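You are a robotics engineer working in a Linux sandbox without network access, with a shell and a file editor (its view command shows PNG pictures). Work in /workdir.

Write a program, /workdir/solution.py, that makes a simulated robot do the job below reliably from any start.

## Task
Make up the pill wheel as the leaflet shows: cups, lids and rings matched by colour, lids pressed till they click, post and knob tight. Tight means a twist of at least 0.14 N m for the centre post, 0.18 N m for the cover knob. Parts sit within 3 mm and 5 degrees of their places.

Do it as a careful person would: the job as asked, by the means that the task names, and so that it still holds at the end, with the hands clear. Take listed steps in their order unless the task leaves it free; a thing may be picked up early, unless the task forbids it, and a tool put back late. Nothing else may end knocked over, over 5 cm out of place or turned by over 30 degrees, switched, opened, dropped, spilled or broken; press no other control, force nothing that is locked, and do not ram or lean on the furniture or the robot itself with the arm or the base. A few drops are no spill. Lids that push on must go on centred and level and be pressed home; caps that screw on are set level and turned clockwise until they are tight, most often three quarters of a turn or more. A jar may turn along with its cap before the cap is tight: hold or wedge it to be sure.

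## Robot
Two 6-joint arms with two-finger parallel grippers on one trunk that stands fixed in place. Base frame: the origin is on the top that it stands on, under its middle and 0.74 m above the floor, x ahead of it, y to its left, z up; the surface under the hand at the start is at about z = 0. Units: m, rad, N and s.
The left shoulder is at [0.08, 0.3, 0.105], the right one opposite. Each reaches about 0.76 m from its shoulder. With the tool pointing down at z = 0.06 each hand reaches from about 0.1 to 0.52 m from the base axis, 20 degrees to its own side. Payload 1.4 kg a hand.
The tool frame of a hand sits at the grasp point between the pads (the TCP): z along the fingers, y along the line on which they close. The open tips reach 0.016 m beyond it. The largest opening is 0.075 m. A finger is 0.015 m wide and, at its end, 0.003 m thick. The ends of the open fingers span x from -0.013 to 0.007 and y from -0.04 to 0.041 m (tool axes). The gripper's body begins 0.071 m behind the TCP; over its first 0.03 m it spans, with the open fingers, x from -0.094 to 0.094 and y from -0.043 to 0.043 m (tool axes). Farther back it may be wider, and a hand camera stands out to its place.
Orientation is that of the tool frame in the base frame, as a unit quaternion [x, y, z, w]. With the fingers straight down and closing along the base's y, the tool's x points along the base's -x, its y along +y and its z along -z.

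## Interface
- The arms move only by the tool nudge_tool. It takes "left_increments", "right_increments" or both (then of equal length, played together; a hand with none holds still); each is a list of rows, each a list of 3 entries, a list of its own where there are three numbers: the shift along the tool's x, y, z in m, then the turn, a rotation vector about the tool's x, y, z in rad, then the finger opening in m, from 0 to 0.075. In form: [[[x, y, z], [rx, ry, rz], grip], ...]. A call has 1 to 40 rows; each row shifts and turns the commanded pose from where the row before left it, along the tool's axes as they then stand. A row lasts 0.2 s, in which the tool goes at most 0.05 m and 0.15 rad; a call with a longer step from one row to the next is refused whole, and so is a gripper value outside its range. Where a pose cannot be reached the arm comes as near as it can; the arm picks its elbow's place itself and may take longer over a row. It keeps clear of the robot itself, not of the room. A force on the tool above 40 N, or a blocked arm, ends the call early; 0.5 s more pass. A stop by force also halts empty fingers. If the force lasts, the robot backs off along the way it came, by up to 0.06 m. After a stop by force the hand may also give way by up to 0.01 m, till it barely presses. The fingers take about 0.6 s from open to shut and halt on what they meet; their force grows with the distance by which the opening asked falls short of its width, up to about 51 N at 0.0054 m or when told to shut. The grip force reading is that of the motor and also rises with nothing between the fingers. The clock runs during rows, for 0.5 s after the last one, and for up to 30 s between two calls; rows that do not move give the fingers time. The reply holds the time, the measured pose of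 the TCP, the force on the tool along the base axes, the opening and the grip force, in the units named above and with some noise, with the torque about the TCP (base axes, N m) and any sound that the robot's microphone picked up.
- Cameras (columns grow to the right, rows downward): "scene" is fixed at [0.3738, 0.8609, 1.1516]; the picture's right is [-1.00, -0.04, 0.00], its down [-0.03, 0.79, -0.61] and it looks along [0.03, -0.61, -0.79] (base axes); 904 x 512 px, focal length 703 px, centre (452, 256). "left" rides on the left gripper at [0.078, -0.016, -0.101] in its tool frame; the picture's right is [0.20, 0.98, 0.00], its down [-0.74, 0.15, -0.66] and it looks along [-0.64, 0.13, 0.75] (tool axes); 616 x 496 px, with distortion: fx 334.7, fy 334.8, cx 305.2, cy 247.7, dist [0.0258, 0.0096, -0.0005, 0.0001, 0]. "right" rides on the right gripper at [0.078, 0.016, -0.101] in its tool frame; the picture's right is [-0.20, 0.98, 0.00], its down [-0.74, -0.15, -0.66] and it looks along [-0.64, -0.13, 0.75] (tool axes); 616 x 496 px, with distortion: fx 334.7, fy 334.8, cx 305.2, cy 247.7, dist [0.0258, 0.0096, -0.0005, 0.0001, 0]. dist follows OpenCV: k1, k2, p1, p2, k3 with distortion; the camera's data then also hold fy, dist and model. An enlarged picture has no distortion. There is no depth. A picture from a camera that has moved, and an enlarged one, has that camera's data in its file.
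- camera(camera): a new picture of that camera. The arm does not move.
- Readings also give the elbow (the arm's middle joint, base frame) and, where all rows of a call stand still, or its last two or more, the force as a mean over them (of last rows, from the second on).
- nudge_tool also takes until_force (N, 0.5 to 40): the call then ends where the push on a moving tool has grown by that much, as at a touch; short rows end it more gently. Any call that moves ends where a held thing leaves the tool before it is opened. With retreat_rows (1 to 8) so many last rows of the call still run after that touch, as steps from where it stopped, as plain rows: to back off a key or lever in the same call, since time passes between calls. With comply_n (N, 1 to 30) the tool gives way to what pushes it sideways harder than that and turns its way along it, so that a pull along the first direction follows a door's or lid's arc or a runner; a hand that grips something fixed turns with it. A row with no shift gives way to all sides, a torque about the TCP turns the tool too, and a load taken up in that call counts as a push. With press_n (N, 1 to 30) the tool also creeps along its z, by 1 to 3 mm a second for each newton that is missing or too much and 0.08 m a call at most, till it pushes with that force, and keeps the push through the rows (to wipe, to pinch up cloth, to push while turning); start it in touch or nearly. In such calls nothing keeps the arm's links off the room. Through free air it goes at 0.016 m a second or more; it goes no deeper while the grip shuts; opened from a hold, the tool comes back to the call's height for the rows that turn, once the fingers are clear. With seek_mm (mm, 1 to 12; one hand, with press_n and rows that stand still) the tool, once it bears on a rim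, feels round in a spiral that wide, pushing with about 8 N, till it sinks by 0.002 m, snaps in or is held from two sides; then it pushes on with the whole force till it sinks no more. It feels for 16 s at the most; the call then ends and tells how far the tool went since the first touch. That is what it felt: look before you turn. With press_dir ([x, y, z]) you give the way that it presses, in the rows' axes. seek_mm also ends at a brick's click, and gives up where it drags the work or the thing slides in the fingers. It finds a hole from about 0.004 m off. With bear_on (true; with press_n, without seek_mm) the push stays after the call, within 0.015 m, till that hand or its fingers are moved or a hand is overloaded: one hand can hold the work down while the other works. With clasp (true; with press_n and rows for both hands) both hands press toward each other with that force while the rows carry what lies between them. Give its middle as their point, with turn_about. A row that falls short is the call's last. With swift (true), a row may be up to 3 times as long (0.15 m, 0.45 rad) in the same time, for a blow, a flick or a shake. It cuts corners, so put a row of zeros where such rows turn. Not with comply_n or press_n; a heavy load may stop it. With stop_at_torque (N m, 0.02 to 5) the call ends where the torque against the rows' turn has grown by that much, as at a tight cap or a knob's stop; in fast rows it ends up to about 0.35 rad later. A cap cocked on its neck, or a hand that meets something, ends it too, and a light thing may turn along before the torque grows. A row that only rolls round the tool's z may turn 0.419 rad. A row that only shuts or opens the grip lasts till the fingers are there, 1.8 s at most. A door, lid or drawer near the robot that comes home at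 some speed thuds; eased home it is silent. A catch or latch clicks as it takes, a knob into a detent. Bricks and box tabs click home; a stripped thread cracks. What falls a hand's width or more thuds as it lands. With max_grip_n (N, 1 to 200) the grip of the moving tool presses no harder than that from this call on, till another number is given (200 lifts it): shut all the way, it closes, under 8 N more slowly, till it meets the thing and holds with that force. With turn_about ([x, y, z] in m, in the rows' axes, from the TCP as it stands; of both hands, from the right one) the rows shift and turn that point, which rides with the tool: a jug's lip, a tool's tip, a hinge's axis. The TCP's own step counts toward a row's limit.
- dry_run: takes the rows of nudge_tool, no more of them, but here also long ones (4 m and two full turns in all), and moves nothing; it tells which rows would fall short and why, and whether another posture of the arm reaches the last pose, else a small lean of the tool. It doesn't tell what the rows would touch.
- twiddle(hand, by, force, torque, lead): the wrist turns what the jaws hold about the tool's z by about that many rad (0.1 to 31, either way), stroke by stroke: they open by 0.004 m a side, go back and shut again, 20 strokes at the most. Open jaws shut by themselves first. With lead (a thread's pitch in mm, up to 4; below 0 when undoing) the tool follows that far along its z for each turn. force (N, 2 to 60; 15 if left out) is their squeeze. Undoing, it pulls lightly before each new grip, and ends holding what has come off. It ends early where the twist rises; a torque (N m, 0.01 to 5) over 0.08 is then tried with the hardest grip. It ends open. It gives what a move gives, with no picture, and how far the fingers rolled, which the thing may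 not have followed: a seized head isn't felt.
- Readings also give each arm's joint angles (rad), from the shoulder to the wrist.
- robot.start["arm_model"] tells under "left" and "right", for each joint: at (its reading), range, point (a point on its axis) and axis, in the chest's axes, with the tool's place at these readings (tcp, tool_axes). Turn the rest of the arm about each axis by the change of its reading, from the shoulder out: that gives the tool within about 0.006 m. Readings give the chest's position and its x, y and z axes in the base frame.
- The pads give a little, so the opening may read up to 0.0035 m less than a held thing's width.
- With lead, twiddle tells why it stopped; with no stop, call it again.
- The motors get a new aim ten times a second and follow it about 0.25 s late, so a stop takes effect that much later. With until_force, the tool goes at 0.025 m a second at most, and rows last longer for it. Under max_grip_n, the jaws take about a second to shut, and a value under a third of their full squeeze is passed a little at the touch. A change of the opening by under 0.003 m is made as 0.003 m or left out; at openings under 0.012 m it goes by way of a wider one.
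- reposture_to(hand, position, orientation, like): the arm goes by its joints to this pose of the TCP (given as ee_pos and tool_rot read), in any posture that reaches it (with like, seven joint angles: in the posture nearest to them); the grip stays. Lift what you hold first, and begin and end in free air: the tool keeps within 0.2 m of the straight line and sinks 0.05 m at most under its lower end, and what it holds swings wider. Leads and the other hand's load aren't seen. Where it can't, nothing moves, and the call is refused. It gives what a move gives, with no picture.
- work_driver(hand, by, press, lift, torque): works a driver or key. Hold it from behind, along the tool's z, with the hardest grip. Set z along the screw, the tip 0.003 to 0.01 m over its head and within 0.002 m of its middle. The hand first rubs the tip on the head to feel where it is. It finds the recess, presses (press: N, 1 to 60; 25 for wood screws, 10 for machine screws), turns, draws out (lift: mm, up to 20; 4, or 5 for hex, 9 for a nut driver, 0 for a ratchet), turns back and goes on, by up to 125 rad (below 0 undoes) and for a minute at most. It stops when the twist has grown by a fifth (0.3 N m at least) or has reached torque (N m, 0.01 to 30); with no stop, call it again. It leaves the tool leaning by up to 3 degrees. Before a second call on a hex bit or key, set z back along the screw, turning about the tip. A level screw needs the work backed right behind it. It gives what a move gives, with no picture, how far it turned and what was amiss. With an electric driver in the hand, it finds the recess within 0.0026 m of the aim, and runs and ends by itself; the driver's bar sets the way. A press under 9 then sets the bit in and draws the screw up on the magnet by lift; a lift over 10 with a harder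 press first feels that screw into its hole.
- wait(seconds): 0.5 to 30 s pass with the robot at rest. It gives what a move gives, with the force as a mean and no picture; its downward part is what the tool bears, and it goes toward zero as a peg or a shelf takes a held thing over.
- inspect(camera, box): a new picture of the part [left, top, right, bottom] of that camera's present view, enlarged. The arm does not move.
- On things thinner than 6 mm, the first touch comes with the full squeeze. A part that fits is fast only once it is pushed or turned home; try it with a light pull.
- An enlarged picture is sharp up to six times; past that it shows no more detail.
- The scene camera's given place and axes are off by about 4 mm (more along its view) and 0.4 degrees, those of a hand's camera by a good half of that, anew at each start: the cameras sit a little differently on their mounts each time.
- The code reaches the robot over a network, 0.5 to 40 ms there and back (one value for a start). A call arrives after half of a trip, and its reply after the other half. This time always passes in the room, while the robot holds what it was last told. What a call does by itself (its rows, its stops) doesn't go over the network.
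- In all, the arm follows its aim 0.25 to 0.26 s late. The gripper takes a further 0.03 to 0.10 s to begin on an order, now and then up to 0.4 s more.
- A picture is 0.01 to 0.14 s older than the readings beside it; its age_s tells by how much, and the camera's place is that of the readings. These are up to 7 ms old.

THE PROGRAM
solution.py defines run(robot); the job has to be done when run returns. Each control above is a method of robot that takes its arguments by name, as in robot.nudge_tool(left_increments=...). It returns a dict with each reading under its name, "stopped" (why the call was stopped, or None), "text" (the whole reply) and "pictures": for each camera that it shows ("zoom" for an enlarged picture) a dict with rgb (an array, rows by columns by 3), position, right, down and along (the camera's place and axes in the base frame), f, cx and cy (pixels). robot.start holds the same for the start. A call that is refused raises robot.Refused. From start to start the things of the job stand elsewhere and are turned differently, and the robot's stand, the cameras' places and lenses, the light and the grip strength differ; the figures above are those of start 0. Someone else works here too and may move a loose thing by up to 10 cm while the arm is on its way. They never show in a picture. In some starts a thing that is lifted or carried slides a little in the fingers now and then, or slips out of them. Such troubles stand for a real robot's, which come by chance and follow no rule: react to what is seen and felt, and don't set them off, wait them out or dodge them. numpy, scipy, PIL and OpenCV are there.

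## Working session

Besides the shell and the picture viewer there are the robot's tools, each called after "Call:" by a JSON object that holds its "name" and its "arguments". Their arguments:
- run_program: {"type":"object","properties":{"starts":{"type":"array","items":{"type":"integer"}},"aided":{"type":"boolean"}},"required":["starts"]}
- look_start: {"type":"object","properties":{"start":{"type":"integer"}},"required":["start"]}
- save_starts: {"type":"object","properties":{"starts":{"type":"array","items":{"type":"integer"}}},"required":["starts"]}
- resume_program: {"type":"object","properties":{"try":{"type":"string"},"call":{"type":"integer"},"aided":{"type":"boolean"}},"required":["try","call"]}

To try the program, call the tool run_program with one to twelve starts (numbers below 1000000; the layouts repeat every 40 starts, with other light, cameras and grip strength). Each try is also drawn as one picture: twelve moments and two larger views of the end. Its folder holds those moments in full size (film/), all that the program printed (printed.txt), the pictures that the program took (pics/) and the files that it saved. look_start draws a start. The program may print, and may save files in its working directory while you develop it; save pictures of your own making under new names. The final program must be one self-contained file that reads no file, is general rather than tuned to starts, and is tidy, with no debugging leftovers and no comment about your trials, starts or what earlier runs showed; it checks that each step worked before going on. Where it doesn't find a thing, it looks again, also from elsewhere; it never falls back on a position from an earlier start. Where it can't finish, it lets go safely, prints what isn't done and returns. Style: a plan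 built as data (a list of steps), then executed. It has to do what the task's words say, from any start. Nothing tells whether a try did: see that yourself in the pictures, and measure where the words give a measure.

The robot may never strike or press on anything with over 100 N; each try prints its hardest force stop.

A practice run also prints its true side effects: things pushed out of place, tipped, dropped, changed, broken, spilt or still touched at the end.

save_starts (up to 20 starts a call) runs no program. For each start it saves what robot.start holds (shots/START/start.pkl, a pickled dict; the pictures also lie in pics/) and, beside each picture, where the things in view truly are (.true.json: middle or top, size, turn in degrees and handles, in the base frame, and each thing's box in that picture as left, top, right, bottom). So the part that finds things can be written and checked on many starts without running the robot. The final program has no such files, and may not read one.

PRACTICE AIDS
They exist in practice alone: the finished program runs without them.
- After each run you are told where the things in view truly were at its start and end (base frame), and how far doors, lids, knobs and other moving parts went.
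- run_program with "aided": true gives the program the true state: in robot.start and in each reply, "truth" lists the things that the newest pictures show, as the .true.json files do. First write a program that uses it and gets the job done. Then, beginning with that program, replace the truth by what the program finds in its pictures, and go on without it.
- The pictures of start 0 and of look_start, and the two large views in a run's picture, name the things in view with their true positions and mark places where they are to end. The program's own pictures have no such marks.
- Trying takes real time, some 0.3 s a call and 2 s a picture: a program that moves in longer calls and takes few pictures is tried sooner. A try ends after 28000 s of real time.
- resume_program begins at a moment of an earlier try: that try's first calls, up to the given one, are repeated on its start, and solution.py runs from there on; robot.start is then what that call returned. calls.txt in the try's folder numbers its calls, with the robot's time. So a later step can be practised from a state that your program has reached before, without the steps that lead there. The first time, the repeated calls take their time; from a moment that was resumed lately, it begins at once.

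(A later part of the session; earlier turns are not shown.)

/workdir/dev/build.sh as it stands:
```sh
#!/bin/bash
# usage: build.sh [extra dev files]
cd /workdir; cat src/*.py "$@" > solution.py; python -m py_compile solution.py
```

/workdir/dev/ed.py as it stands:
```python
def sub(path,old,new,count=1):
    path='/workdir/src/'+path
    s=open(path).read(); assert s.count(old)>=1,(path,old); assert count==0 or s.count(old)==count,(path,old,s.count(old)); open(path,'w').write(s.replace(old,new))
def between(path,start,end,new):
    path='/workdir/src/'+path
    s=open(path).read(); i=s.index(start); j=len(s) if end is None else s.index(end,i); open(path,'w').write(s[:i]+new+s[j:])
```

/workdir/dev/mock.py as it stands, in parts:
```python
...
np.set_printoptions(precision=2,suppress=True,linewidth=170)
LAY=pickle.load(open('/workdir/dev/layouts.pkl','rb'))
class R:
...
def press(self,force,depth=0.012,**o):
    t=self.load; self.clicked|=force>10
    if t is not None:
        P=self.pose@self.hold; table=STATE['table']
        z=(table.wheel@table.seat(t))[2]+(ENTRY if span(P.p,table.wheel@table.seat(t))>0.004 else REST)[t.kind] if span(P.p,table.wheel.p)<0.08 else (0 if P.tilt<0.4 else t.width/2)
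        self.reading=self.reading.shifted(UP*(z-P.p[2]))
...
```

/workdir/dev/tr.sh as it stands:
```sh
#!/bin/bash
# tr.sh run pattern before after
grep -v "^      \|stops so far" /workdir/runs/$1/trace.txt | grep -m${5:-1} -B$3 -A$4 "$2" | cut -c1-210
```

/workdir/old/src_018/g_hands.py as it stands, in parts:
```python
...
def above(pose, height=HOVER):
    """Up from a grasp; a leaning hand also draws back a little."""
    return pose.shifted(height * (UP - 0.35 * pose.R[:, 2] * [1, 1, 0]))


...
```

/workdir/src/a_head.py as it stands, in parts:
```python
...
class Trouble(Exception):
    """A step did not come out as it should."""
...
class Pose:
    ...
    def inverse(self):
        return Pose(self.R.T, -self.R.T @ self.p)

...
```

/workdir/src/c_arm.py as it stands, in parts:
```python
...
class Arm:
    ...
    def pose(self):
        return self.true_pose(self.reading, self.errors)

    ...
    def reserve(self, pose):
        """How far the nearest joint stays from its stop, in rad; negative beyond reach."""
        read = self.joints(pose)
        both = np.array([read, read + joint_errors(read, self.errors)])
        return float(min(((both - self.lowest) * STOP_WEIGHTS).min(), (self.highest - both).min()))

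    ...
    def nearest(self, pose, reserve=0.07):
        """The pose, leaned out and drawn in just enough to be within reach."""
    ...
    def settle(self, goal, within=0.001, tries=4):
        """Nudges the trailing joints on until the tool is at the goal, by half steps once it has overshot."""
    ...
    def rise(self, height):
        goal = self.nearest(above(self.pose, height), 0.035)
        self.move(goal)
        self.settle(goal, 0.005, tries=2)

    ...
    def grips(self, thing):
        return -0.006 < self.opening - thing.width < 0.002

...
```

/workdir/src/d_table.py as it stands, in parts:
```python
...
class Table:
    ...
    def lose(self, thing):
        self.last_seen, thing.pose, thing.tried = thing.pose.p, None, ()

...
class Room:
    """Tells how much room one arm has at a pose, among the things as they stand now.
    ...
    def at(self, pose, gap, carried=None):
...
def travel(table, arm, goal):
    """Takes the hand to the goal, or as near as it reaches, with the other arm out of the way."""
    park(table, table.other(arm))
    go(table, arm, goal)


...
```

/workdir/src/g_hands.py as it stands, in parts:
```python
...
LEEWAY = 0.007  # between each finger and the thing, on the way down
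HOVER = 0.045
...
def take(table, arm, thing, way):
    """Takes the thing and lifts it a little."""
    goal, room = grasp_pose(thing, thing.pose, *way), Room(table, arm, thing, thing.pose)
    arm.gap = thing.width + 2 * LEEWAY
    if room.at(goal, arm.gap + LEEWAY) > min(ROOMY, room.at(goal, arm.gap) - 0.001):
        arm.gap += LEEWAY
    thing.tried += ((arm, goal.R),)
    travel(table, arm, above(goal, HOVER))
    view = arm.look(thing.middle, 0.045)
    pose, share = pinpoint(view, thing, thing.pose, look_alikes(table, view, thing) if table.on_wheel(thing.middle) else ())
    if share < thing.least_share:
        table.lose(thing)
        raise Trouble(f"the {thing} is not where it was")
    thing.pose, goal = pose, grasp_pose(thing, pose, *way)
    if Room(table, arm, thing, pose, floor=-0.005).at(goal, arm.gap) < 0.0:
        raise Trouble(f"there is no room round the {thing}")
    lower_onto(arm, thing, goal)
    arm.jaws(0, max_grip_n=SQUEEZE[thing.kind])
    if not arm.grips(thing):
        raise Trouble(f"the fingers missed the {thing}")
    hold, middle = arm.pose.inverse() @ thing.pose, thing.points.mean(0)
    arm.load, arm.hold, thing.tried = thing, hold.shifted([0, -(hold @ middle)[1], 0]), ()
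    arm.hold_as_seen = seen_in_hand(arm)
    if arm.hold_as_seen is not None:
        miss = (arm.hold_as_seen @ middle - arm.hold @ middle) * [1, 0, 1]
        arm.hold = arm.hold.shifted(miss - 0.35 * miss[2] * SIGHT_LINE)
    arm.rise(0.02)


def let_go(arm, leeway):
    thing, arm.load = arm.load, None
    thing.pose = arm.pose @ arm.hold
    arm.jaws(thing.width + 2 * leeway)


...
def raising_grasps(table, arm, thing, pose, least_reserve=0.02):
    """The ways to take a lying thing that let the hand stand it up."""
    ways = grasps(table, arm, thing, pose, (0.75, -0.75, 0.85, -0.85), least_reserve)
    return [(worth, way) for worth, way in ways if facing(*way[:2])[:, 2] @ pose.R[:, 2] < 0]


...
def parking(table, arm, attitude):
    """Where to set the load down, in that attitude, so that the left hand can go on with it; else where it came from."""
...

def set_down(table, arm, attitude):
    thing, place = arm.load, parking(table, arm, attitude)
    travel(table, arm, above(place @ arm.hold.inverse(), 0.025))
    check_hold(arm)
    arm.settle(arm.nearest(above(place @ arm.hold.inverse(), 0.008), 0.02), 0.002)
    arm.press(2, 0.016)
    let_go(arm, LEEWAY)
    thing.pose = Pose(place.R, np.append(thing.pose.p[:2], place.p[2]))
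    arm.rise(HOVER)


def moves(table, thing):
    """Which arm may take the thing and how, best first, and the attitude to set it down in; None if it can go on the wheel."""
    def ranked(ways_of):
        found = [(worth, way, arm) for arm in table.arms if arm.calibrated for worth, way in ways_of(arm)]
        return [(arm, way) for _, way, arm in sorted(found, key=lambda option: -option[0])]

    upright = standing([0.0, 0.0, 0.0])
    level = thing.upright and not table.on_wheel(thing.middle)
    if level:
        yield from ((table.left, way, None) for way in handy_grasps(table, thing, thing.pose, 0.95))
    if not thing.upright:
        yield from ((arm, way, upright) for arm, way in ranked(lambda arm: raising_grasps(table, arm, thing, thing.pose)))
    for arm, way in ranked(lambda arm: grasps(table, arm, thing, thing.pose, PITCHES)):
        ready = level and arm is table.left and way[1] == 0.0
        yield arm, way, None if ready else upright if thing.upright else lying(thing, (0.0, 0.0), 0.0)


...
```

```bash
cd /workdir && cat > /tmp/e.py <<'EOF'
import sys; sys.path.insert(0,'/workdir/dev')
from ed import *
between('g_hands.py','def set_down','def moves','''def set_down(table, arm, attitude):
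    thing, place = arm.load, parking(table, arm, attitude)
    goal = place @ arm.hold.inverse()
    travel(table, arm, above(goal, 0.025))
    if not arm.grips(thing):
        raise Trouble(f"the {thing} has slipped out")
    arm.settle(arm.nearest(above(goal, 0.012), 0.02), 0.002)
    arm.press(2, 0.022)
    let_go(arm, LEEWAY)
    thing.pose = Pose(place.R, np.append(thing.pose.p[:2], place.p[2]))
    arm.rise(HOVER)


''')
sub('g_hands.py','(0.75, -0.75, 0.85, -0.85)','(0.8, -0.75, 0.87)')
EOF
python /tmp/e.py; dev/tr.sh 034_start1047 "fingers missed" 5 14; echo; dev/tr.sh 034_start1074 "does not get down" 4 6; echo;  dev/tr.sh 034_start10 "does not get down" 4 8; echo; dev/tr.sh 034_start10 "does not go into" 14 12
```

```text
[ 458  522.6s]  take left red cup (-0.3274 0.6000 0.0000)
[ 461  530.0s]     -> pin red cup shift [ 0.58 -0.3  -0.86] share 1.00 hollow 0.49
[ 462  530.0s]    MOVED red pill cup [0.621, 0.115, 0.014] [0.556, 0.087, 0.014] -140.0 -141.0 0
[ 463  531.2s]    MOVED red pill cup [0.556, 0.087, 0.014] [0.529, 0.075, 0.014] -141.0 -144.0 0
[ 467  535.8s]     -> lower gap 10 res 0.26 [[3,1,3],[-1,1,-2],[-1,0,1],[1,0,1],[0,0,-1],[0,0,0]]
put the red cup in its ring: the fingers missed the red cup
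[ 468  540.1s] recover
[ 470  543.2s] place red cup
[ 473  543.2s]  take left red cup (0.3706 0.7000 0.0000)
[ 476  550.1s]     -> pin red cup shift [-13.21 -15.21  -4.33] share 0.00 hollow 1.01
put the red cup in its ring: the red cup is not where it was
[ 476  550.1s] recover
[ 477  551.3s]  find_all None
[ 477  551.3s]   search [0.62 0.11 0.  ]
[ 492  568.4s]    -> missing []
[ 492  568.4s] place red cup
[ 495  568.4s]  take left red cup (-0.4555 0.3000 0.0000)
[ 498  577.4s]     -> pin red cup shift [-1.26 -1.1   0.13] share 1.00 hollow 0.47
[ 505  584.0s]     -> lower gap 10 res 0.20 [[-4,0,-5],[0,0,-1],[0,0,0],[0,0,1],[3,0,4],[0,-1,0],[-1,1,0]]
[ 508  587.8s]    -> red cup: off [ -2.88  -3.07 -18.91] tilt 0/0 open 0.0343 seen [-0.72 -0.12  0.2 ]

[ 748  766.6s] place blue lid
[ 751  766.6s]  take left blue lid (3.1769 0.0000 0.0000)
[ 754  773.7s]     -> pin blue lid shift [ 10.18 -14.87  -2.88] share 1.00 hollow 1.01
[ 764  783.2s]     -> lower gap 10 res -0.11 [[3,-1,-1],[-1,-1,-1],[1,3,-8],[-1,0,1],[-1,-3,8],[1,0,-3],[0,0,-6],[0,0,-4],[-3,-11,-3],[0,-6,-5]]
set the blue lid on: the hand does not get down to the blue lid
[ 764  783.2s] recover
[ 765  784.9s]     left hand out of reach, approached as far as the arm can: row 5 (row 5: joint 4 at its end (1 is at the shoulder); short by 0.011 m and 0.017 rad)
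[ 767  787.2s] place blue lid
[ 773  799.7s]  take right blue lid (6.7489 0.0000 0.0000)
[ 776  804.9s]     -> pin blue lid shift [-8.21 -2.23 -1.66] share 1.00 hollow 0.99
[ 780  808.8s]     -> lower gap 10 res 0.63 [[1,0,0],[1,1,2],[0,-1,0],[0,0,1]]

[ 251  283.5s]    -> post: off [-23.29  45.19  -0.35] tilt 90/90 81.04295036115288 -41.0
[ 252  283.5s]  take left post (1.4145 -0.7500 0.0000)
[ 255  287.4s]     -> pin post shift [-0.45  1.74  0.21] share 0.53 hollow 1.00
[ 263  294.9s]     -> lower gap 10 res 0.25 [[-1,0,1],[1,-1,-1],[1,-1,1],[0,2,1],[-2,2,5],[-2,2,5],[-2,2,5],[-2,2,4]]
set the post on: the hand does not get down to the post
[ 263  294.9s] recover
[ 265  297.8s] place post
[ 266  297.8s]  examine_post
[ 270  302.5s]    -> post: off [-23.39  45.29  -0.27] tilt 90/90 80.86183075475007 -41.0
[ 271  302.5s]  take left post (4.5529 0.7500 0.0000)
[ 274  307.3s]     -> pin post shift [-0.35 -0.43  0.07] share 0.50 hollow 0.57
[ 282  314.9s]     -> lower gap 10 res 0.03 [[1,-2,3],[-1,1,-2],[-1,1,-1],[1,-1,2],[0,0,1],[1,0,0],[-1,2,0],[-1,0,-1]]
[ 285  318.4s]    -> post: off [-23.92  44.89  -0.2 ] tilt 90/90 open 0.0248 seen [1.02 0.03 2.08]

[ 394  511.9s]    -> stroke z 56.6 -> 54.9 off 0.5 wheel -6.2 0.07 [-2.3, -1.8, 12.4] 0.0248 False
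[ 403  533.2s]    stopped: stopped in row 21 (left hand): the torque grew by the amount asked; the commanded pose is now the measured one
[ 403  533.2s]    -> stroke z 55.7 -> 55.3 off 1.2 wheel -6.3 0.04 [-0.8, 0.1, 0.0] 0.0248 True
[ 410  544.1s]    stopped: stopped in row 2 (left hand): the torque grew by the amount asked; the commanded pose is now the measured one
[ 410  544.1s]    -> stroke z 54.7 -> 54.7 off 0.3 wheel -5.7 -0.14 [3.6, 0.8, 0.6] 0.0248 True
[ 415  547.7s]    -> height -0.7 truth [[0.0, 0.026], 90]
[ 415  547.7s] place orange cup
[ 417  547.7s]  take left orange cup (1.7802 0.0000 0.0000)
[ 420  553.2s]     -> pin orange cup shift [  0.32 -11.26   0.1 ] share 1.00 hollow 0.37
[ 425  558.1s]     -> lower gap 10 res 0.54 [[-1,2,0],[-1,0,0],[-1,0,1],[1,0,0],[1,0,-1]]
[ 428  561.9s]    -> orange cup: off [ -2.38   8.23 -15.47] tilt 0/0 open 0.0339 seen [-0.17 -0.04 -0.03]
[ 428  561.9s]  set_on orange cup
[ 444  578.0s]     -> touch orange cup [0.6 0. ] at [0.32 0.2  5.17]
[ 447  580.0s]     -> hold bad
put the orange cup in its ring: the orange cup does not go into its place
[ 447  580.0s] recover
[ 449  582.4s]  set_down left P[0. 0. 0.]t0
[ 458  595.7s] place orange cup
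[ 460  595.7s]  take left orange cup (1.2486 0.0000 0.0000)
[ 463  598.6s]     -> pin orange cup shift [ 0.55 -1.8   0.59] share 1.00 hollow 0.40
[ 469  604.5s]     -> lower gap 10 res 0.59 [[-1,-1,0],[1,1,-1],[0,0,0],[1,0,0],[-2,0,-2],[-1,0,-1]]
[ 472  608.3s]    -> orange cup: off [ -0.84   9.74 -17.41] tilt 0/0 open 0.0339 seen [ 0.02 -0.03 -0.15]
[ 472  608.3s]  set_on orange cup
[ 487  622.9s]     -> touch orange cup [0.6 0. ] at [ 0.1  -0.41 -0.24]
[ 491  626.0s]    -> height -0.8 truth [[0.014, 0.042], 0]
[ 491  626.0s] place blue cup
[ 493  626.0s]  take left blue cup (0.8662 0.0000 0.0000)
```

```bash
cd /workdir && cat > /tmp/e.py <<'EOF'
import sys; sys.path.insert(0,'/workdir/dev')
from ed import *
sub('g_hands.py','(0.8, -0.75, 0.87)','(0.8, -0.68, 0.87)')
sub('g_hands.py','''    if Room(table, arm, thing, pose, floor=-0.005).at(goal, arm.gap) < 0.0:
        raise Trouble(f"there is no room round the {thing}")
''','''    if min(arm.reserve(goal), Room(table, arm, thing, pose, floor=-0.005).at(goal, arm.gap)) < 0.0:
        raise Trouble(f"the {thing} has to be taken another way")
''')
sub('g_hands.py','''    if not arm.grips(thing):
        raise Trouble(f"the fingers missed the {thing}")
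''','''    if not arm.grips(thing):
        table.lose(thing)
        raise Trouble(f"the fingers missed the {thing}")
''')
EOF
python /tmp/e.py; grep -l "slipped out" runs/*/trace.txt runs/*/printed.txt 2>/dev/null; grep -h "left the\|leaves\|slipped" runs/*/trace.txt | cut -c1-200 | head; dev/build.sh dev/aid.py dev/trace.py; OMP_NUM_THREADS=1 timeout 570 python dev/mock.py plain 10 22 23 31 19 32 14 3 33 5 15 39 26 29 11 25 | cut -c1-200
```

```text
10 ok   r=0.20 takes=21 rows=1634 dry=98 clear=16 tilt=10 lim=0 12s  
22 ok   r=0.40 takes=25 rows=1866 dry=114 clear=15 tilt=10 lim=0 22s grepos:l46/10 yelcup:l46/27 clecov:l58/18 
23 ok   r=0.33 takes=25 rows=2052 dry=117 clear=17 tilt=10 lim=0 24s grepos:l46/17 grecup:l46/27 clecov:l60/18 
31 ok   r=0.40 takes=27 rows=2301 dry=129 clear=16 tilt=11 lim=0 36s grepos:r-39/7 clecov:l72/13 
19 ok   r=0.25 takes=21 rows=1839 dry=100 clear=16 tilt=3 lim=0 16s yellid:r34/4 
32 ok   r=0.21 takes=19 rows=1573 dry=90 clear=9 tilt=7 lim=0 14s  
14 ok   r=0.41 takes=22 rows=1901 dry=103 clear=16 tilt=10 lim=0 16s grepos:l46/22 blulid:l0/6 clecov:l48/18 
 3 ok   r=0.34 takes=27 rows=2682 dry=133 clear=4 tilt=11 lim=0 49s grepos:r46/22 
33 ok   r=0.27 takes=23 rows=1789 dry=106 clear=17 tilt=17 lim=0 18s grepos:l46/10 clecov:l46/18 
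 5 ok   r=0.37 takes=25 rows=1964 dry=117 clear=16 tilt=9 lim=0 23s grecup:l46/27 yelcup:l53/27 clecov:l70/20 
15 ok   r=0.42 takes=25 rows=2040 dry=116 clear=15 tilt=10 lim=0 22s grepos:l46/15 yelcup:l46/27 clecov:l68/24 
39 ok   r=0.35 takes=27 rows=2237 dry=127 clear=16 tilt=7 lim=0 33s grepos:l46/16 yelcup:l46/27 clecov:l70/20 
26 ok   r=0.34 takes=24 rows=2123 dry=116 clear=17 tilt=11 lim=0 19s grepos:l46/22 
29 ok   r=0.27 takes=23 rows=2089 dry=113 clear=15 tilt=9 lim=0 18s grepos:r46/12 oracup:r48/14 
11 ok   r=0.28 takes=25 rows=1950 dry=116 clear=17 tilt=10 lim=0 23s grepos:l46/13 clecov:l61/18 
25 ok   r=0.40 takes=24 rows=1933 dry=111 clear=16 tilt=11 lim=0 18s yelcup:l58/14 grecup:l58/14 clecov:l72/13 
```

Call:
{"name": "run_program", "arguments": {"starts": [1023,1071,1022,2000,2001,2002,2004,2005,2006,2008,2009,2012], "aided": true}}

```text
start 1023: the program ran to its end; ended at 1415 s after 1140 calls; force stops 0; side effects: none; picture: runs/035_start1023/film.png
truly, at the start (base frame, m): pill wheel base middle [0.344, 0.129, 0.013], turned -132.0 degrees; red pill cup middle [0.542, 0.122, 0.014], turned 61.0 degrees; orange pill cup middle [0.487, 0.218, 0.014], turned 89.0 degrees; yellow pill cup middle [0.668, 0.344, 0.014], turned -75.0 degrees; green pill cup middle [0.678, 0.444, 0.014], turned 34.0 degrees; blue pill cup middle [0.402, 0.343, 0.014], turned 58.0 degrees; purple pill cup middle [0.554, 0.312, 0.014], turned -69.0 degrees; pink pill cup middle [0.36, 0.399, 0.014], turned -11.0 degrees; clear cover middle [0.746, 0.156, 0.029], turned -94.0 degrees; red cup lid middle [0.144, -0.057, 0.006], turned 152.0 degrees; orange cup lid middle [0.214, -0.076, 0.006], turned -105.0 degrees; yellow cup lid middle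 [0.199, 0.007, 0.006], turned -137.0 degrees; green cup lid middle [0.205, -0.213, 0.006], turned 91.0 degrees; blue cup lid middle [0.1, -0.172, 0.006], turned -14.0 degrees; purple cup lid middle [0.142, 0.072, 0.006], turned 167.0 degrees; pink cup lid middle [0.295, -0.042, 0.006], turned -40.0 degrees
truly, at the end (base frame, m): pill wheel base middle [0.346, 0.123, 0.013], turned -137.0 degrees; red pill cup middle [0.307, 0.165, 0.028], turned 92.0 degrees; orange pill cup middle [0.354, 0.18, 0.028], turned 80.0 degrees; yellow pill cup middle [0.396, 0.153, 0.028], turned -102.0 degrees; green pill cup middle [0.401, 0.102, 0.028], turned -17.0 degrees; blue pill cup middle [0.364, 0.068, 0.028], turned 7.0 degrees; purple pill cup middle [0.314, 0.075, 0.028], turned -9.0 degrees; pink pill cup middle [0.288, 0.119, 0.028], turned -90.0 degrees; clear cover middle [0.345, 0.124, 0.045], turned -70.0 degrees; red cup lid middle [0.307, 0.165, 0.042], turned -158.0 degrees; orange cup lid middle [0.354, 0.18, 0.042], turned -54.0 degrees; yellow cup lid middle [0.396, 0.153, 0.042], turned -106.0 degrees; green cup lid middle [0.401, 0.102, 0.042], turned -170.0 degrees; blue cup lid middle [0.364, 0.068, 0.042], turned -85.0 degrees; purple cup lid middle [0.314, 0.075, 0.042], turned -153.0 degrees; pink cup lid middle [0.288, 0.119, 0.042], turned -59.0 degrees
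The pill wheel is made up.
cpu 91 calls 1140 time 1414.7

start 1071: the program ran to its end; ended at 1572 s after 1289 calls; force stops 0; side effects: none; picture: runs/035_start1071/film.png
truly, at the start (base frame, m): pill wheel base middle [0.43, 0.146, 0.013], turned -141.0 degrees; red pill cup middle [0.603, 0.189, 0.014], turned 111.0 degrees; orange pill cup middle [0.354, 0.306, 0.014], turned 128.0 degrees; yellow pill cup middle [0.674, 0.366, 0.014], turned -71.0 degrees; green pill cup middle [0.488, 0.464, 0.014], turned 114.0 degrees; blue pill cup middle [0.474, 0.324, 0.014], turned -142.0 degrees; purple pill cup middle [0.573, 0.247, 0.014], turned 29.0 degrees; pink pill cup middle [0.564, 0.347, 0.014], turned 90.0 degrees; clear cover middle [0.786, 0.137, 0.029], turned -47.0 degrees; orange cup lid middle [0.274, -0.099, 0.006], turned 54.0 degrees; yellow cup lid middle [0.258, 0.193, 0.006], turned 148.0 degrees; green cup lid middle [0.218, -0.171, 0.006], turned -156.0 degrees; blue cup lid middle [0.157, -0.2, 0.006], turned 79.0 degrees; purple cup lid middle [0.214, 0.078, 0.006], turned -78.0 degrees; pink cup lid middle [0.371, -0.121, 0.006], turned 153.0 degrees; centre post middle [0.547, 0.034, 0.013], turned -117.0 degrees
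truly, at the end (base frame, m): pill wheel base middle [0.427, 0.138, 0.013], turned -153.0 degrees; red pill cup middle [0.401, 0.19, 0.028], turned 95.0 degrees; orange pill cup middle [0.451, 0.191, 0.028], turned 112.0 degrees; yellow pill cup middle [0.483, 0.152, 0.028], turned -106.0 degrees; green pill cup middle [0.473, 0.103, 0.028], turned 117.0 degrees; blue pill cup middle [0.428, 0.08, 0.028], turned -178.0 degrees; purple pill cup middle [0.383, 0.101, 0.028], turned -108.0 degrees; pink pill cup middle [0.37, 0.15, 0.028], turned -46.0 degrees; clear cover middle [0.427, 0.137, 0.045], turned -151.0 degrees; red cup lid middle [0.401, 0.19, 0.042], turned -148.0 degrees; orange cup lid middle [0.451, 0.191, 0.042], turned 57.0 degrees; yellow cup lid middle [0.483, 0.152, 0.042], turned -160.0 degrees; green cup lid middle [0.473, 0.103, 0.042], turned -94.0 degrees; blue cup lid middle [0.428, 0.08, 0.042], turned -137.0 degrees; purple cup lid middle [0.383, 0.101, 0.042], turned -65.0 degrees; pink cup lid middle [0.37, 0.15, 0.042], turned -162.0 degrees
[ 276  253.8s]    MOVED centre post [0.547, 0.034, 0.013] [0.378, -0.009, 0.034] -117.0 137.0 0
The pill wheel is made up.
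cpu 121 calls 1289 time 1571.5

start 1022: the program ran to its end; ended at 1327 s after 1100 calls; force stops 0; side effects: none; picture: runs/035_start1022/film.png
truly, at the start (base frame, m): pill wheel base middle [0.448, 0.19, 0.013], turned -134.0 degrees; red pill cup middle [0.566, 0.308, 0.014], turned -31.0 degrees; orange pill cup middle [0.565, 0.398, 0.014], turned -65.0 degrees; yellow pill cup middle [0.698, 0.412, 0.014], turned -44.0 degrees; green pill cup middle [0.605, 0.537, 0.014], turned -81.0 degrees; blue pill cup middle [0.352, 0.388, 0.014], turned -140.0 degrees; purple pill cup middle [0.623, 0.333, 0.014], turned -35.0 degrees; pink pill cup middle [0.507, 0.489, 0.014], turned -111.0 degrees; clear cover middle [0.751, 0.242, 0.029], turned -66.0 degrees; red cup lid middle [0.312, -0.037, 0.006], turned 149.0 degrees; orange cup lid middle [0.201, 0.009, 0.006], turned -145.0 degrees; yellow cup lid middle [0.28, 0.158, 0.006], turned -13.0 degrees; green cup lid middle [0.247, -0.126, 0.006], turned 141.0 degrees; blue cup lid middle [0.094, -0.121, 0.006], turned -152.0 degrees; purple cup lid middle [0.256, 0.049, 0.006], turned -154.0 degrees; pink cup lid middle [0.317, 0.086, 0.006], turned -146.0 degrees
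truly, at the end (base frame, m): pill wheel base middle [0.443, 0.18, 0.013], turned -143.0 degrees; red pill cup middle [0.409, 0.226, 0.028], turned 89.0 degrees; orange pill cup middle [0.458, 0.237, 0.028], turned -85.0 degrees; yellow pill cup middle [0.497, 0.204, 0.028], turned -110.0 degrees; green pill cup middle [0.495, 0.154, 0.028], turned -50.0 degrees; blue pill cup middle [0.455, 0.124, 0.028], turned 178.0 degrees; purple pill cup middle [0.407, 0.136, 0.028], turned -65.0 degrees; pink pill cup middle [0.386, 0.181, 0.028], turned -60.0 degrees; clear cover middle [0.442, 0.18, 0.045], turned -94.0 degrees; red cup lid middle [0.409, 0.226, 0.042], turned 170.0 degrees; orange cup lid middle [0.458, 0.237, 0.042], turned -92.0 degrees; yellow cup lid middle [0.497, 0.204, 0.042], turned -61.0 degrees; green cup lid middle [0.495, 0.154, 0.042], turned -27.0 degrees; blue cup lid middle [0.455, 0.124, 0.042], turned 177.0 degrees; purple cup lid middle [0.407, 0.136, 0.042], turned -113.0 degrees; pink cup lid middle [0.386, 0.181, 0.042], turned -124.0 degrees
The pill wheel is made up.
cpu 80 calls 1100 time 1326.7

start 2000: the program ran to its end; ended at 1445 s after 1235 calls; force stops 0; side effects: none; picture: runs/035_start2000/film.png
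truly, at the start (base frame, m): pill wheel base middle [0.361, 0.046, 0.013], turned -134.0 degrees; red pill cup middle [0.532, 0.105, 0.014], turned -10.0 degrees; orange pill cup middle [0.333, 0.292, 0.014], turned -5.0 degrees; yellow pill cup middle [0.605, 0.163, 0.014], turned 164.0 degrees; green pill cup middle [0.633, 0.308, 0.014], turned 148.0 degrees; blue pill cup middle [0.474, 0.235, 0.014], turned -65.0 degrees; purple pill cup middle [0.585, 0.255, 0.014], turned 137.0 degrees; pink pill cup middle [0.457, 0.307, 0.014], turned -65.0 degrees; clear cover middle [0.72, 0.077, 0.029], turned -127.0 degrees; red cup lid middle [0.125, -0.125, 0.006], turned 78.0 degrees; orange cup lid middle [0.232, -0.157, 0.006], turned -112.0 degrees; yellow cup lid middle [0.215, -0.062, 0.006], turned -154.0 degrees; green cup lid middle [0.179, -0.199, 0.006], turned 177.0 degrees; blue cup lid middle [0.001, -0.113, 0.006], turned -1.0 degrees; pink cup lid middle [0.27, -0.096, 0.006], turned -39.0 degrees; centre post middle [0.436, -0.104, 0.013], turned 63.0 degrees
truly, at the end (base frame, m): pill wheel base middle [0.339, 0.025, 0.013], turned -153.0 degrees; red pill cup middle [0.312, 0.076, 0.028], turned 13.0 degrees; orange pill cup middle [0.363, 0.077, 0.028], turned -34.0 degrees; yellow pill cup middle [0.395, 0.039, 0.028], turned 145.0 degrees; green pill cup middle [0.386, -0.011, 0.028], turned 147.0 degrees; purple pill cup middle [0.295, -0.013, 0.028], turned 48.0 degrees; pink pill cup middle [0.283, 0.035, 0.028], turned -136.0 degrees; clear cover middle [0.339, 0.024, 0.045], turned -168.0 degrees; red cup lid middle [0.312, 0.076, 0.042], turned 162.0 degrees; orange cup lid middle [0.363, 0.077, 0.042], turned -161.0 degrees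; yellow cup lid middle [0.395, 0.039, 0.042], turned -124.0 degrees; green cup lid middle [0.386, -0.011, 0.042], turned -162.0 degrees; blue cup lid middle [0.341, -0.034, 0.042], turned -50.0 degrees; purple cup lid middle [0.295, -0.013, 0.042], turned -22.0 degrees; pink cup lid middle [0.283, 0.035, 0.042], turned -49.0 degrees; centre post middle [0.339, 0.025, 0.048], turned 72.0 degrees
The pill wheel is made up.
cpu 104 calls 1235 time 1444.5

start 2001: the program ran to its end; ended at 1361 s after 1094 calls; force stops 0; side effects: none; picture: runs/035_start2001/film.png
truly, at the start (base frame, m): pill wheel base middle [0.36, 0.15, 0.013], turned -90.0 degrees; red pill cup middle [0.504, 0.255, 0.014], turned -19.0 degrees; orange pill cup middle [0.254, 0.386, 0.014], turned -8.0 degrees; yellow pill cup middle [0.346, 0.51, 0.014], turned 25.0 degrees; green pill cup middle [0.349, 0.374, 0.014], turned -80.0 degrees; blue pill cup middle [0.206, 0.167, 0.014], turned -97.0 degrees; purple pill cup middle [0.434, 0.406, 0.014], turned 11.0 degrees; pink pill cup middle [0.402, 0.487, 0.014], turned -2.0 degrees; clear cover middle [0.593, 0.437, 0.029], turned 53.0 degrees; red cup lid middle [0.256, -0.129, 0.006], turned 22.0 degrees; orange cup lid middle [0.445, -0.178, 0.006], turned -46.0 degrees; yellow cup lid middle [0.131, 0.087, 0.006], turned 7.0 degrees; green cup lid middle [0.446, -0.266, 0.006], turned 8.0 degrees; blue cup lid middle [0.188, -0.148, 0.006], turned 98.0 degrees; purple cup lid middle [0.259, -0.024, 0.006], turned 69.0 degrees; pink cup lid middle [0.32, -0.041, 0.006], turned -75.0 degrees
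truly, at the end (base frame, m): pill wheel base middle [0.356, 0.144, 0.013], turned -99.0 degrees; red pill cup middle [0.299, 0.154, 0.028], turned -80.0 degrees; orange pill cup middle [0.328, 0.195, 0.028], turned -29.0 degrees; yellow pill cup middle [0.377, 0.198, 0.028], turned 5.0 degrees; green pill cup middle [0.411, 0.161, 0.028], turned -120.0 degrees; blue pill cup middle [0.403, 0.111, 0.028], turned -87.0 degrees; pink pill cup middle [0.313, 0.105, 0.028], turned -72.0 degrees; clear cover middle [0.355, 0.145, 0.045], turned 25.0 degrees; red cup lid middle [0.299, 0.154, 0.042], turned 133.0 degrees; orange cup lid middle [0.328, 0.195, 0.042], turned 23.0 degrees; yellow cup lid middle [0.377, 0.198, 0.042], turned 37.0 degrees; green cup lid middle [0.411, 0.161, 0.042], turned 85.0 degrees; blue cup lid middle [0.403, 0.111, 0.042], turned -161.0 degrees; purple cup lid middle [0.359, 0.086, 0.042], turned 88.0 degrees; pink cup lid middle [0.313, 0.105, 0.042], turned -65.0 degrees; centre post middle [0.356, 0.144, 0.048], turned -120.0 degrees
set the post on: the post is not where it was
The pill wheel is made up.
cpu 74 calls 1094 time 1360.8

start 2002: the program ran to its end; ended at 1378 s after 1172 calls; force stops 0; side effects: none; picture: runs/035_start2002/film.png
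truly, at the start (base frame, m): pill wheel base middle [0.396, 0.17, 0.013], turned -135.0 degrees; red pill cup middle [0.548, 0.262, 0.014], turned 138.0 degrees; orange pill cup middle [0.449, 0.399, 0.014], turned 161.0 degrees; yellow pill cup middle [0.603, 0.428, 0.014], turned -114.0 degrees; green pill cup middle [0.689, 0.404, 0.014], turned 59.0 degrees; blue pill cup middle [0.382, 0.356, 0.014], turned -18.0 degrees; purple pill cup middle [0.623, 0.355, 0.014], turned -15.0 degrees; pink pill cup middle [0.544, 0.345, 0.014], turned 161.0 degrees; clear cover middle [0.714, 0.23, 0.029], turned -37.0 degrees; red cup lid middle [0.25, -0.099, 0.006], turned 116.0 degrees; orange cup lid middle [0.174, -0.063, 0.006], turned 177.0 degrees; yellow cup lid middle [0.236, 0.244, 0.006], turned -146.0 degrees; green cup lid middle [0.201, -0.218, 0.006], turned 58.0 degrees; blue cup lid middle [0.108, 0.027, 0.006], turned 26.0 degrees; purple cup lid middle [0.245, -0.011, 0.006], turned -26.0 degrees; pink cup lid middle [0.328, 0.037, 0.006], turned -6.0 degrees
truly, at the end (base frame, m): pill wheel base middle [0.388, 0.159, 0.013], turned -145.0 degrees; red pill cup middle [0.355, 0.207, 0.028], turned 48.0 degrees; orange pill cup middle [0.404, 0.215, 0.028], turned 130.0 degrees; yellow pill cup middle [0.441, 0.181, 0.028], turned -157.0 degrees; green pill cup middle [0.438, 0.131, 0.028], turned 26.0 degrees; purple pill cup middle [0.349, 0.116, 0.028], turned -55.0 degrees; pink pill cup middle [0.33, 0.162, 0.028], turned 38.0 degrees; clear cover middle [0.387, 0.159, 0.045], turned -44.0 degrees; red cup lid middle [0.355, 0.207, 0.042], turned 144.0 degrees; orange cup lid middle [0.404, 0.215, 0.042], turned -154.0 degrees; yellow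 cup lid middle [0.441, 0.181, 0.042], turned -158.0 degrees; green cup lid middle [0.438, 0.131, 0.042], turned 146.0 degrees; blue cup lid middle [0.397, 0.102, 0.042], turned 75.0 degrees; purple cup lid middle [0.349, 0.116, 0.042], turned 3.0 degrees; pink cup lid middle [0.33, 0.162, 0.042], turned 43.0 degrees; centre post middle [0.388, 0.159, 0.048], turned -117.0 degrees
set the post on: the hand does not get down to the post
The pill wheel is made up.
cpu 85 calls 1172 time 1378.2

start 2004: the program ran to its end; ended at 1381 s after 1137 calls; force stops 0; side effects: none; picture: runs/035_start2004/film.png
truly, at the start (base frame, m): pill wheel base middle [0.377, 0.1, 0.013], turned -132.0 degrees; red pill cup middle [0.513, 0.178, 0.014], turned 15.0 degrees; orange pill cup middle [0.551, 0.295, 0.014], turned -42.0 degrees; yellow pill cup middle [0.593, 0.354, 0.014], turned -65.0 degrees; green pill cup middle [0.605, 0.481, 0.014], turned -67.0 degrees; blue pill cup middle [0.443, 0.279, 0.014], turned 54.0 degrees; purple pill cup middle [0.635, 0.211, 0.014], turned 103.0 degrees; pink pill cup middle [0.514, 0.418, 0.014], turned 55.0 degrees; clear cover middle [0.754, 0.102, 0.029], turned -133.0 degrees; red cup lid middle [0.236, -0.061, 0.006], turned -114.0 degrees; orange cup lid middle [0.263, -0.166, 0.006], turned -94.0 degrees; green cup lid middle [0.191, -0.14, 0.006], turned 158.0 degrees; purple cup lid middle [0.186, 0.153, 0.006], turned -28.0 degrees; pink cup lid middle [0.328, -0.049, 0.006], turned 140.0 degrees; centre post middle [0.44, -0.065, 0.013], turned 172.0 degrees; cover knob middle [0.333, -0.122, 0.009], turned -138.0 degrees
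truly, at the end (base frame, m): pill wheel base middle [0.356, 0.08, 0.013], turned -149.0 degrees; red pill cup middle [0.326, 0.13, 0.028], turned 137.0 degrees; orange pill cup middle [0.376, 0.134, 0.028], turned -178.0 degrees; yellow pill cup middle [0.411, 0.098, 0.028], turned -66.0 degrees; green pill cup middle [0.404, 0.048, 0.028], turned 126.0 degrees; blue pill cup middle [0.362, 0.022, 0.028], turned 18.0 degrees; purple pill cup middle [0.315, 0.04, 0.028], turned 24.0 degrees; pink pill cup middle [0.299, 0.087, 0.028], turned -94.0 degrees; clear cover middle [0.355, 0.08, 0.045], turned 179.0 degrees; red cup lid middle [0.326, 0.13, 0.042], turned -93.0 degrees; orange cup lid middle [0.376, 0.134, 0.042], turned -34.0 degrees; yellow cup lid middle [0.411, 0.098, 0.042], turned -68.0 degrees; green cup lid middle [0.404, 0.048, 0.042], turned -149.0 degrees; blue cup lid middle [0.362, 0.022, 0.042], turned -13.0 degrees; purple cup lid middle [0.315, 0.04, 0.042], turned -28.0 degrees; pink cup lid middle [0.299, 0.087, 0.042], turned 171.0 degrees
[ 369  450.2s]    MOVED orange pill cup [0.551, 0.295, 0.014] [0.524, 0.386, 0.014] -42.0 -39.0 0
put the orange cup in its ring: the orange cup is not where it was
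The pill wheel is made up.
cpu 83 calls 1137 time 1380.7

start 2005: the program ran to its end; ended at 1410 s after 1218 calls; force stops 0; side effects: none; picture: runs/035_start2005/film.png
truly, at the start (base frame, m): pill wheel base middle [0.398, 0.157, 0.013], turned -129.0 degrees; red pill cup middle [0.568, 0.22, 0.014], turned 27.0 degrees; orange pill cup middle [0.551, 0.323, 0.014], turned 124.0 degrees; yellow pill cup middle [0.738, 0.309, 0.014], turned 126.0 degrees; green pill cup middle [0.695, 0.433, 0.014], turned 67.0 degrees; blue pill cup middle [0.329, 0.309, 0.014], turned -168.0 degrees; purple pill cup middle [0.642, 0.313, 0.014], turned 37.0 degrees; pink pill cup middle [0.455, 0.417, 0.014], turned -166.0 degrees; clear cover middle [0.777, 0.13, 0.029], turned 10.0 degrees; red cup lid middle [0.239, -0.095, 0.006], turned -5.0 degrees; orange cup lid middle [0.326, -0.103, 0.006], turned -126.0 degrees; yellow cup lid middle [0.323, 0.026, 0.006], turned -143.0 degrees; green cup lid middle [0.127, -0.179, 0.006], turned 7.0 degrees; blue cup lid middle [0.102, -0.02, 0.006], turned -154.0 degrees; purple cup lid middle [0.198, 0.01, 0.006], turned 88.0 degrees; pink cup lid middle [0.297, -0.03, 0.006], turned -39.0 degrees
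truly, at the end (base frame, m): pill wheel base middle [0.395, 0.152, 0.013], turned -139.0 degrees; red pill cup middle [0.356, 0.195, 0.028], turned 62.0 degrees; orange pill cup middle [0.405, 0.209, 0.028], turned 3.0 degrees; yellow pill cup middle [0.445, 0.18, 0.028], turned 127.0 degrees; green pill cup middle [0.448, 0.129, 0.028], turned 35.0 degrees; blue pill cup middle [0.41, 0.096, 0.028], turned 148.0 degrees; purple pill cup middle [0.361, 0.105, 0.028], turned 4.0 degrees; pink pill cup middle [0.336, 0.149, 0.028], turned 171.0 degrees; clear cover middle [0.394, 0.151, 0.045], turned -67.0 degrees; red cup lid middle [0.356, 0.195, 0.042], turned 31.0 degrees; orange cup lid middle [0.405, 0.209, 0.042], turned -180.0 degrees; yellow cup lid middle [0.445, 0.18, 0.042], turned -77.0 degrees; green cup lid middle [0.448, 0.129, 0.042], turned 4.0 degrees; blue cup lid middle [0.41, 0.096, 0.042], turned -108.0 degrees; purple cup lid middle [0.361, 0.105, 0.042], turned 122.0 degrees; pink cup lid middle [0.336, 0.149, 0.042], turned -42.0 degrees
[ 313  376.2s]    MOVED blue pill cup [0.329, 0.309, 0.014] [0.281, 0.344, 0.014] -168.0 -168.0 0
put the blue cup in its ring: the blue cup is not where it was
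[ 315  382.9s]    MOVED blue pill cup [0.281, 0.344, 0.014] [0.254, 0.364, 0.014] -168.0 -168.0 0
The pill wheel is made up.
cpu 108 calls 1218 time 1409.8

start 2006: the program ran to its end; ended at 1540 s after 1247 calls; force stops 0; side effects: none; picture: runs/035_start2006/film.png
truly, at the start (base frame, m): pill wheel base middle [0.24, 0.098, 0.013], turned -3.0 degrees; red pill cup middle [0.454, 0.167, 0.014], turned 80.0 degrees; orange pill cup middle [0.157, 0.262, 0.014], turned -131.0 degrees; yellow pill cup middle [0.407, 0.426, 0.014], turned 109.0 degrees; green pill cup middle [0.222, 0.478, 0.014], turned -8.0 degrees; blue pill cup middle [0.273, 0.275, 0.014], turned -12.0 degrees; purple pill cup middle [0.324, 0.353, 0.014], turned -11.0 degrees; pink pill cup middle [0.162, 0.401, 0.014], turned -48.0 degrees; clear cover middle [0.605, 0.34, 0.029], turned -168.0 degrees; red cup lid middle [0.28, -0.13, 0.006], turned -102.0 degrees; yellow cup lid middle [0.275, -0.042, 0.006], turned -91.0 degrees; green cup lid middle [0.335, -0.292, 0.006], turned 123.0 degrees; blue cup lid middle [0.32, -0.207, 0.006], turned -9.0 degrees; purple cup lid middle [0.109, -0.086, 0.006], turned -105.0 degrees; pink cup lid middle [0.383, -0.06, 0.006], turned -58.0 degrees; cover knob middle [0.477, -0.127, 0.009], turned -54.0 degrees
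truly, at the end (base frame, m): pill wheel base middle [0.236, 0.096, 0.013], turned -6.0 degrees; red pill cup middle [0.231, 0.038, 0.028], turned 42.0 degrees; orange pill cup middle [0.188, 0.065, 0.028], turned 122.0 degrees; yellow pill cup middle [0.182, 0.115, 0.028], turned 2.0 degrees; green pill cup middle [0.217, 0.15, 0.028], turned -137.0 degrees; blue pill cup middle [0.267, 0.145, 0.028], turned -42.0 degrees; purple pill cup middle [0.294, 0.103, 0.028], turned -59.0 degrees; pink pill cup middle [0.277, 0.055, 0.028], turned 169.0 degrees; clear cover middle [0.235, 0.096, 0.045], turned -154.0 degrees; red cup lid middle [0.231, 0.038, 0.042], turned 168.0 degrees; orange cup lid middle [0.188, 0.065, 0.042], turned -137.0 degrees; yellow cup lid middle [0.182, 0.115, 0.042], turned -60.0 degrees; green cup lid middle [0.217, 0.15, 0.042], turned -146.0 degrees; blue cup lid middle [0.267, 0.145, 0.042], turned 65.0 degrees; purple cup lid middle [0.294, 0.103, 0.042], turned -54.0 degrees; pink cup lid middle [0.277, 0.055, 0.042], turned 179.0 degrees
[ 226  221.1s]    MOVED pink cup lid [0.383, -0.06, 0.006] [0.434, -0.019, 0.006] -58.0 -63.0 0
put the pink cup in its ring: the pink cup has slid in the fingers
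The pill wheel is made up.
cpu 90 calls 1247 time 1540.5

start 2008: the program ran to its end; ended at 1768 s after 1431 calls; force stops 0; side effects: none; picture: runs/035_start2008/film.png
truly, at the start (base frame, m): pill wheel base middle [0.359, 0.118, 0.013], turned 85.0 degrees; red pill cup middle [0.506, 0.223, 0.014], turned 122.0 degrees; orange pill cup middle [0.16, 0.328, 0.014], turned -132.0 degrees; yellow pill cup middle [0.428, 0.545, 0.014], turned -155.0 degrees; green pill cup middle [0.262, 0.576, 0.014], turned -118.0 degrees; blue pill cup middle [0.409, 0.278, 0.014], turned -27.0 degrees; purple pill cup middle [0.464, 0.357, 0.014], turned -40.0 degrees; pink pill cup middle [0.288, 0.481, 0.014], turned 93.0 degrees; clear cover middle [0.608, 0.406, 0.029], turned -95.0 degrees; red cup lid middle [0.366, -0.177, 0.006], turned -124.0 degrees; orange cup lid middle [0.421, -0.105, 0.006], turned -22.0 degrees; yellow cup lid middle [0.185, -0.025, 0.006], turned -13.0 degrees; green cup lid middle [0.452, -0.216, 0.006], turned 111.0 degrees; blue cup lid middle [0.18, -0.232, 0.006], turned 71.0 degrees; purple cup lid middle [0.271, -0.078, 0.006], turned -91.0 degrees; pink cup lid middle [0.346, -0.03, 0.006], turned 112.0 degrees
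truly, at the end (base frame, m): pill wheel base middle [0.355, 0.114, 0.013], turned 81.0 degrees; red pill cup middle [0.412, 0.105, 0.028], turned 174.0 degrees; orange pill cup middle [0.384, 0.063, 0.028], turned 101.0 degrees; green pill cup middle [0.299, 0.097, 0.028], turned 155.0 degrees; blue pill cup middle [0.307, 0.147, 0.028], turned -56.0 degrees; purple pill cup middle [0.351, 0.172, 0.028], turned -68.0 degrees; pink pill cup middle [0.397, 0.153, 0.028], turned 34.0 degrees; clear cover middle [0.355, 0.113, 0.045], turned -94.0 degrees; red cup lid middle [0.412, 0.105, 0.042], turned -73.0 degrees; orange cup lid middle [0.384, 0.063, 0.042], turned -21.0 degrees; yellow cup lid middle [0.333, 0.06, 0.042], turned 19.0 degrees; green cup lid middle [0.299, 0.097, 0.042], turned 163.0 degrees; blue cup lid middle [0.307, 0.147, 0.042], turned -167.0 degrees; purple cup lid middle [0.351, 0.172, 0.042], turned -63.0 degrees; pink cup lid middle [0.397, 0.153, 0.042], turned 144.0 degrees; centre post middle [0.355, 0.114, 0.048], turned 90.0 degrees
put the green cup in its ring: the left arm stopped in row 7 (left hand): the held thing left the tool; the commanded pose is now the measured one
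put the green cup in its ring: the green cup has slid in the fingers
[ 526  645.2s]    MOVED yellow pill cup [0.428, 0.545, 0.014] [0.44, 0.614, 0.014] -155.0 -155.0 0
put the yellow cup in its ring: the yellow cup is not where it was
set the yellow lid on: the yellow lid does not go into its place
set the yellow lid on: the yellow lid does not go into its place
The pill wheel is made up.
cpu 97 calls 1431 time 1768.0

start 2009: the program ran to its end; ended at 1295 s after 1098 calls; force stops 0; side effects: none; picture: runs/035_start2009/film.png
truly, at the start (base frame, m): pill wheel base middle [0.334, 0.341, 0.013], turned 2.0 degrees; red pill cup middle [0.375, 0.5, 0.014], turned 2.0 degrees; orange pill cup middle [0.181, 0.54, 0.014], turned -109.0 degrees; yellow pill cup middle [0.499, 0.715, 0.014], turned -114.0 degrees; green pill cup middle [0.351, 0.672, 0.014], turned 169.0 degrees; blue pill cup middle [0.316, 0.533, 0.014], turned 93.0 degrees; purple pill cup middle [0.385, 0.597, 0.014], turned -2.0 degrees; pink pill cup middle [0.193, 0.667, 0.014], turned -9.0 degrees; clear cover middle [0.579, 0.541, 0.029], turned -124.0 degrees; red cup lid middle [0.204, 0.144, 0.006], turned 68.0 degrees; orange cup lid middle [0.357, 0.099, 0.006], turned 120.0 degrees; yellow cup lid middle [0.162, 0.256, 0.006], turned -68.0 degrees; green cup lid middle [0.386, 0.005, 0.006], turned -84.0 degrees; blue cup lid middle [0.108, -0.016, 0.006], turned 19.0 degrees; purple cup lid middle [0.289, 0.203, 0.006], turned -88.0 degrees; pink cup lid middle [0.376, 0.162, 0.006], turned -91.0 degrees
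truly, at the end (base frame, m): pill wheel base middle [0.335, 0.34, 0.013], turned 0.0 degrees; red pill cup middle [0.335, 0.281, 0.028], turned -37.0 degrees; orange pill cup middle [0.29, 0.303, 0.028], turned -158.0 degrees; yellow pill cup middle [0.279, 0.352, 0.028], turned -124.0 degrees; green pill cup middle [0.31, 0.392, 0.028], turned 61.0 degrees; blue pill cup middle [0.36, 0.391, 0.028], turned 64.0 degrees; purple pill cup middle [0.392, 0.352, 0.028], turned -51.0 degrees; pink pill cup middle [0.381, 0.304, 0.028], turned -73.0 degrees; clear cover middle [0.335, 0.339, 0.045], turned 160.0 degrees; red cup lid middle [0.335, 0.281, 0.042], turned 29.0 degrees; orange cup lid middle [0.29, 0.303, 0.042], turned 130.0 degrees; yellow cup lid middle [0.279, 0.352, 0.042], turned -5.0 degrees; green cup lid middle [0.31, 0.392, 0.042], turned -14.0 degrees; blue cup lid middle [0.36, 0.391, 0.042], turned 132.0 degrees; purple cup lid middle [0.392, 0.352, 0.042], turned -56.0 degrees; pink cup lid middle [0.381, 0.304, 0.042], turned -61.0 degrees
set the pink lid on: the pink lid is not where it was
The pill wheel is made up.
cpu 100 calls 1098 time 1294.8

start 2012: the program ran to its end; ended at 1520 s after 1201 calls; force stops 0; side effects: none; picture: runs/035_start2012/film.png
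truly, at the start (base frame, m): pill wheel base middle [0.356, 0.08, 0.013], turned -90.0 degrees; red pill cup middle [0.474, 0.237, 0.014], turned -16.0 degrees; yellow pill cup middle [0.442, 0.426, 0.014], turned 31.0 degrees; green pill cup middle [0.236, 0.464, 0.014], turned 111.0 degrees; blue pill cup middle [0.331, 0.276, 0.014], turned 40.0 degrees; purple pill cup middle [0.427, 0.297, 0.014], turned 11.0 degrees; pink pill cup middle [0.325, 0.402, 0.014], turned 64.0 degrees; clear cover middle [0.601, 0.308, 0.029], turned 91.0 degrees; red cup lid middle [0.195, -0.22, 0.006], turned 97.0 degrees; orange cup lid middle [0.338, -0.242, 0.006], turned 168.0 degrees; yellow cup lid middle [0.257, -0.082, 0.006], turned 149.0 degrees; green cup lid middle [0.533, -0.251, 0.006], turned -171.0 degrees; blue cup lid middle [0.246, -0.278, 0.006], turned 0.0 degrees; purple cup lid middle [0.368, -0.081, 0.006], turned 160.0 degrees; pink cup lid middle [0.299, -0.185, 0.006], turned -89.0 degrees; centre post middle [0.492, -0.068, 0.013], turned -102.0 degrees
truly, at the end (base frame, m): pill wheel base middle [0.342, 0.068, 0.013], turned -101.0 degrees; red pill cup middle [0.285, 0.079, 0.028], turned -86.0 degrees; orange pill cup middle [0.315, 0.119, 0.028], turned -117.0 degrees; yellow pill cup middle [0.365, 0.121, 0.028], turned -18.0 degrees; green pill cup middle [0.398, 0.083, 0.028], turned 33.0 degrees; blue pill cup middle [0.388, 0.033, 0.028], turned 1.0 degrees; purple pill cup middle [0.344, 0.01, 0.028], turned -30.0 degrees; pink pill cup middle [0.298, 0.03, 0.028], turned -3.0 degrees; clear cover middle [0.342, 0.067, 0.045], turned 93.0 degrees; red cup lid middle [0.285, 0.079, 0.042], turned -162.0 degrees; orange cup lid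 middle [0.315, 0.119, 0.042], turned -90.0 degrees; yellow cup lid middle [0.365, 0.121, 0.042], turned -178.0 degrees; green cup lid middle [0.398, 0.083, 0.042], turned -150.0 degrees; blue cup lid middle [0.388, 0.033, 0.042], turned 130.0 degrees; purple cup lid middle [0.344, 0.01, 0.042], turned -107.0 degrees; pink cup lid middle [0.298, 0.03, 0.042], turned -48.0 degrees
put the purple cup in its ring: the purple cup has slid in the fingers
The pill wheel is made up.
cpu 91 calls 1201 time 1520.4
```

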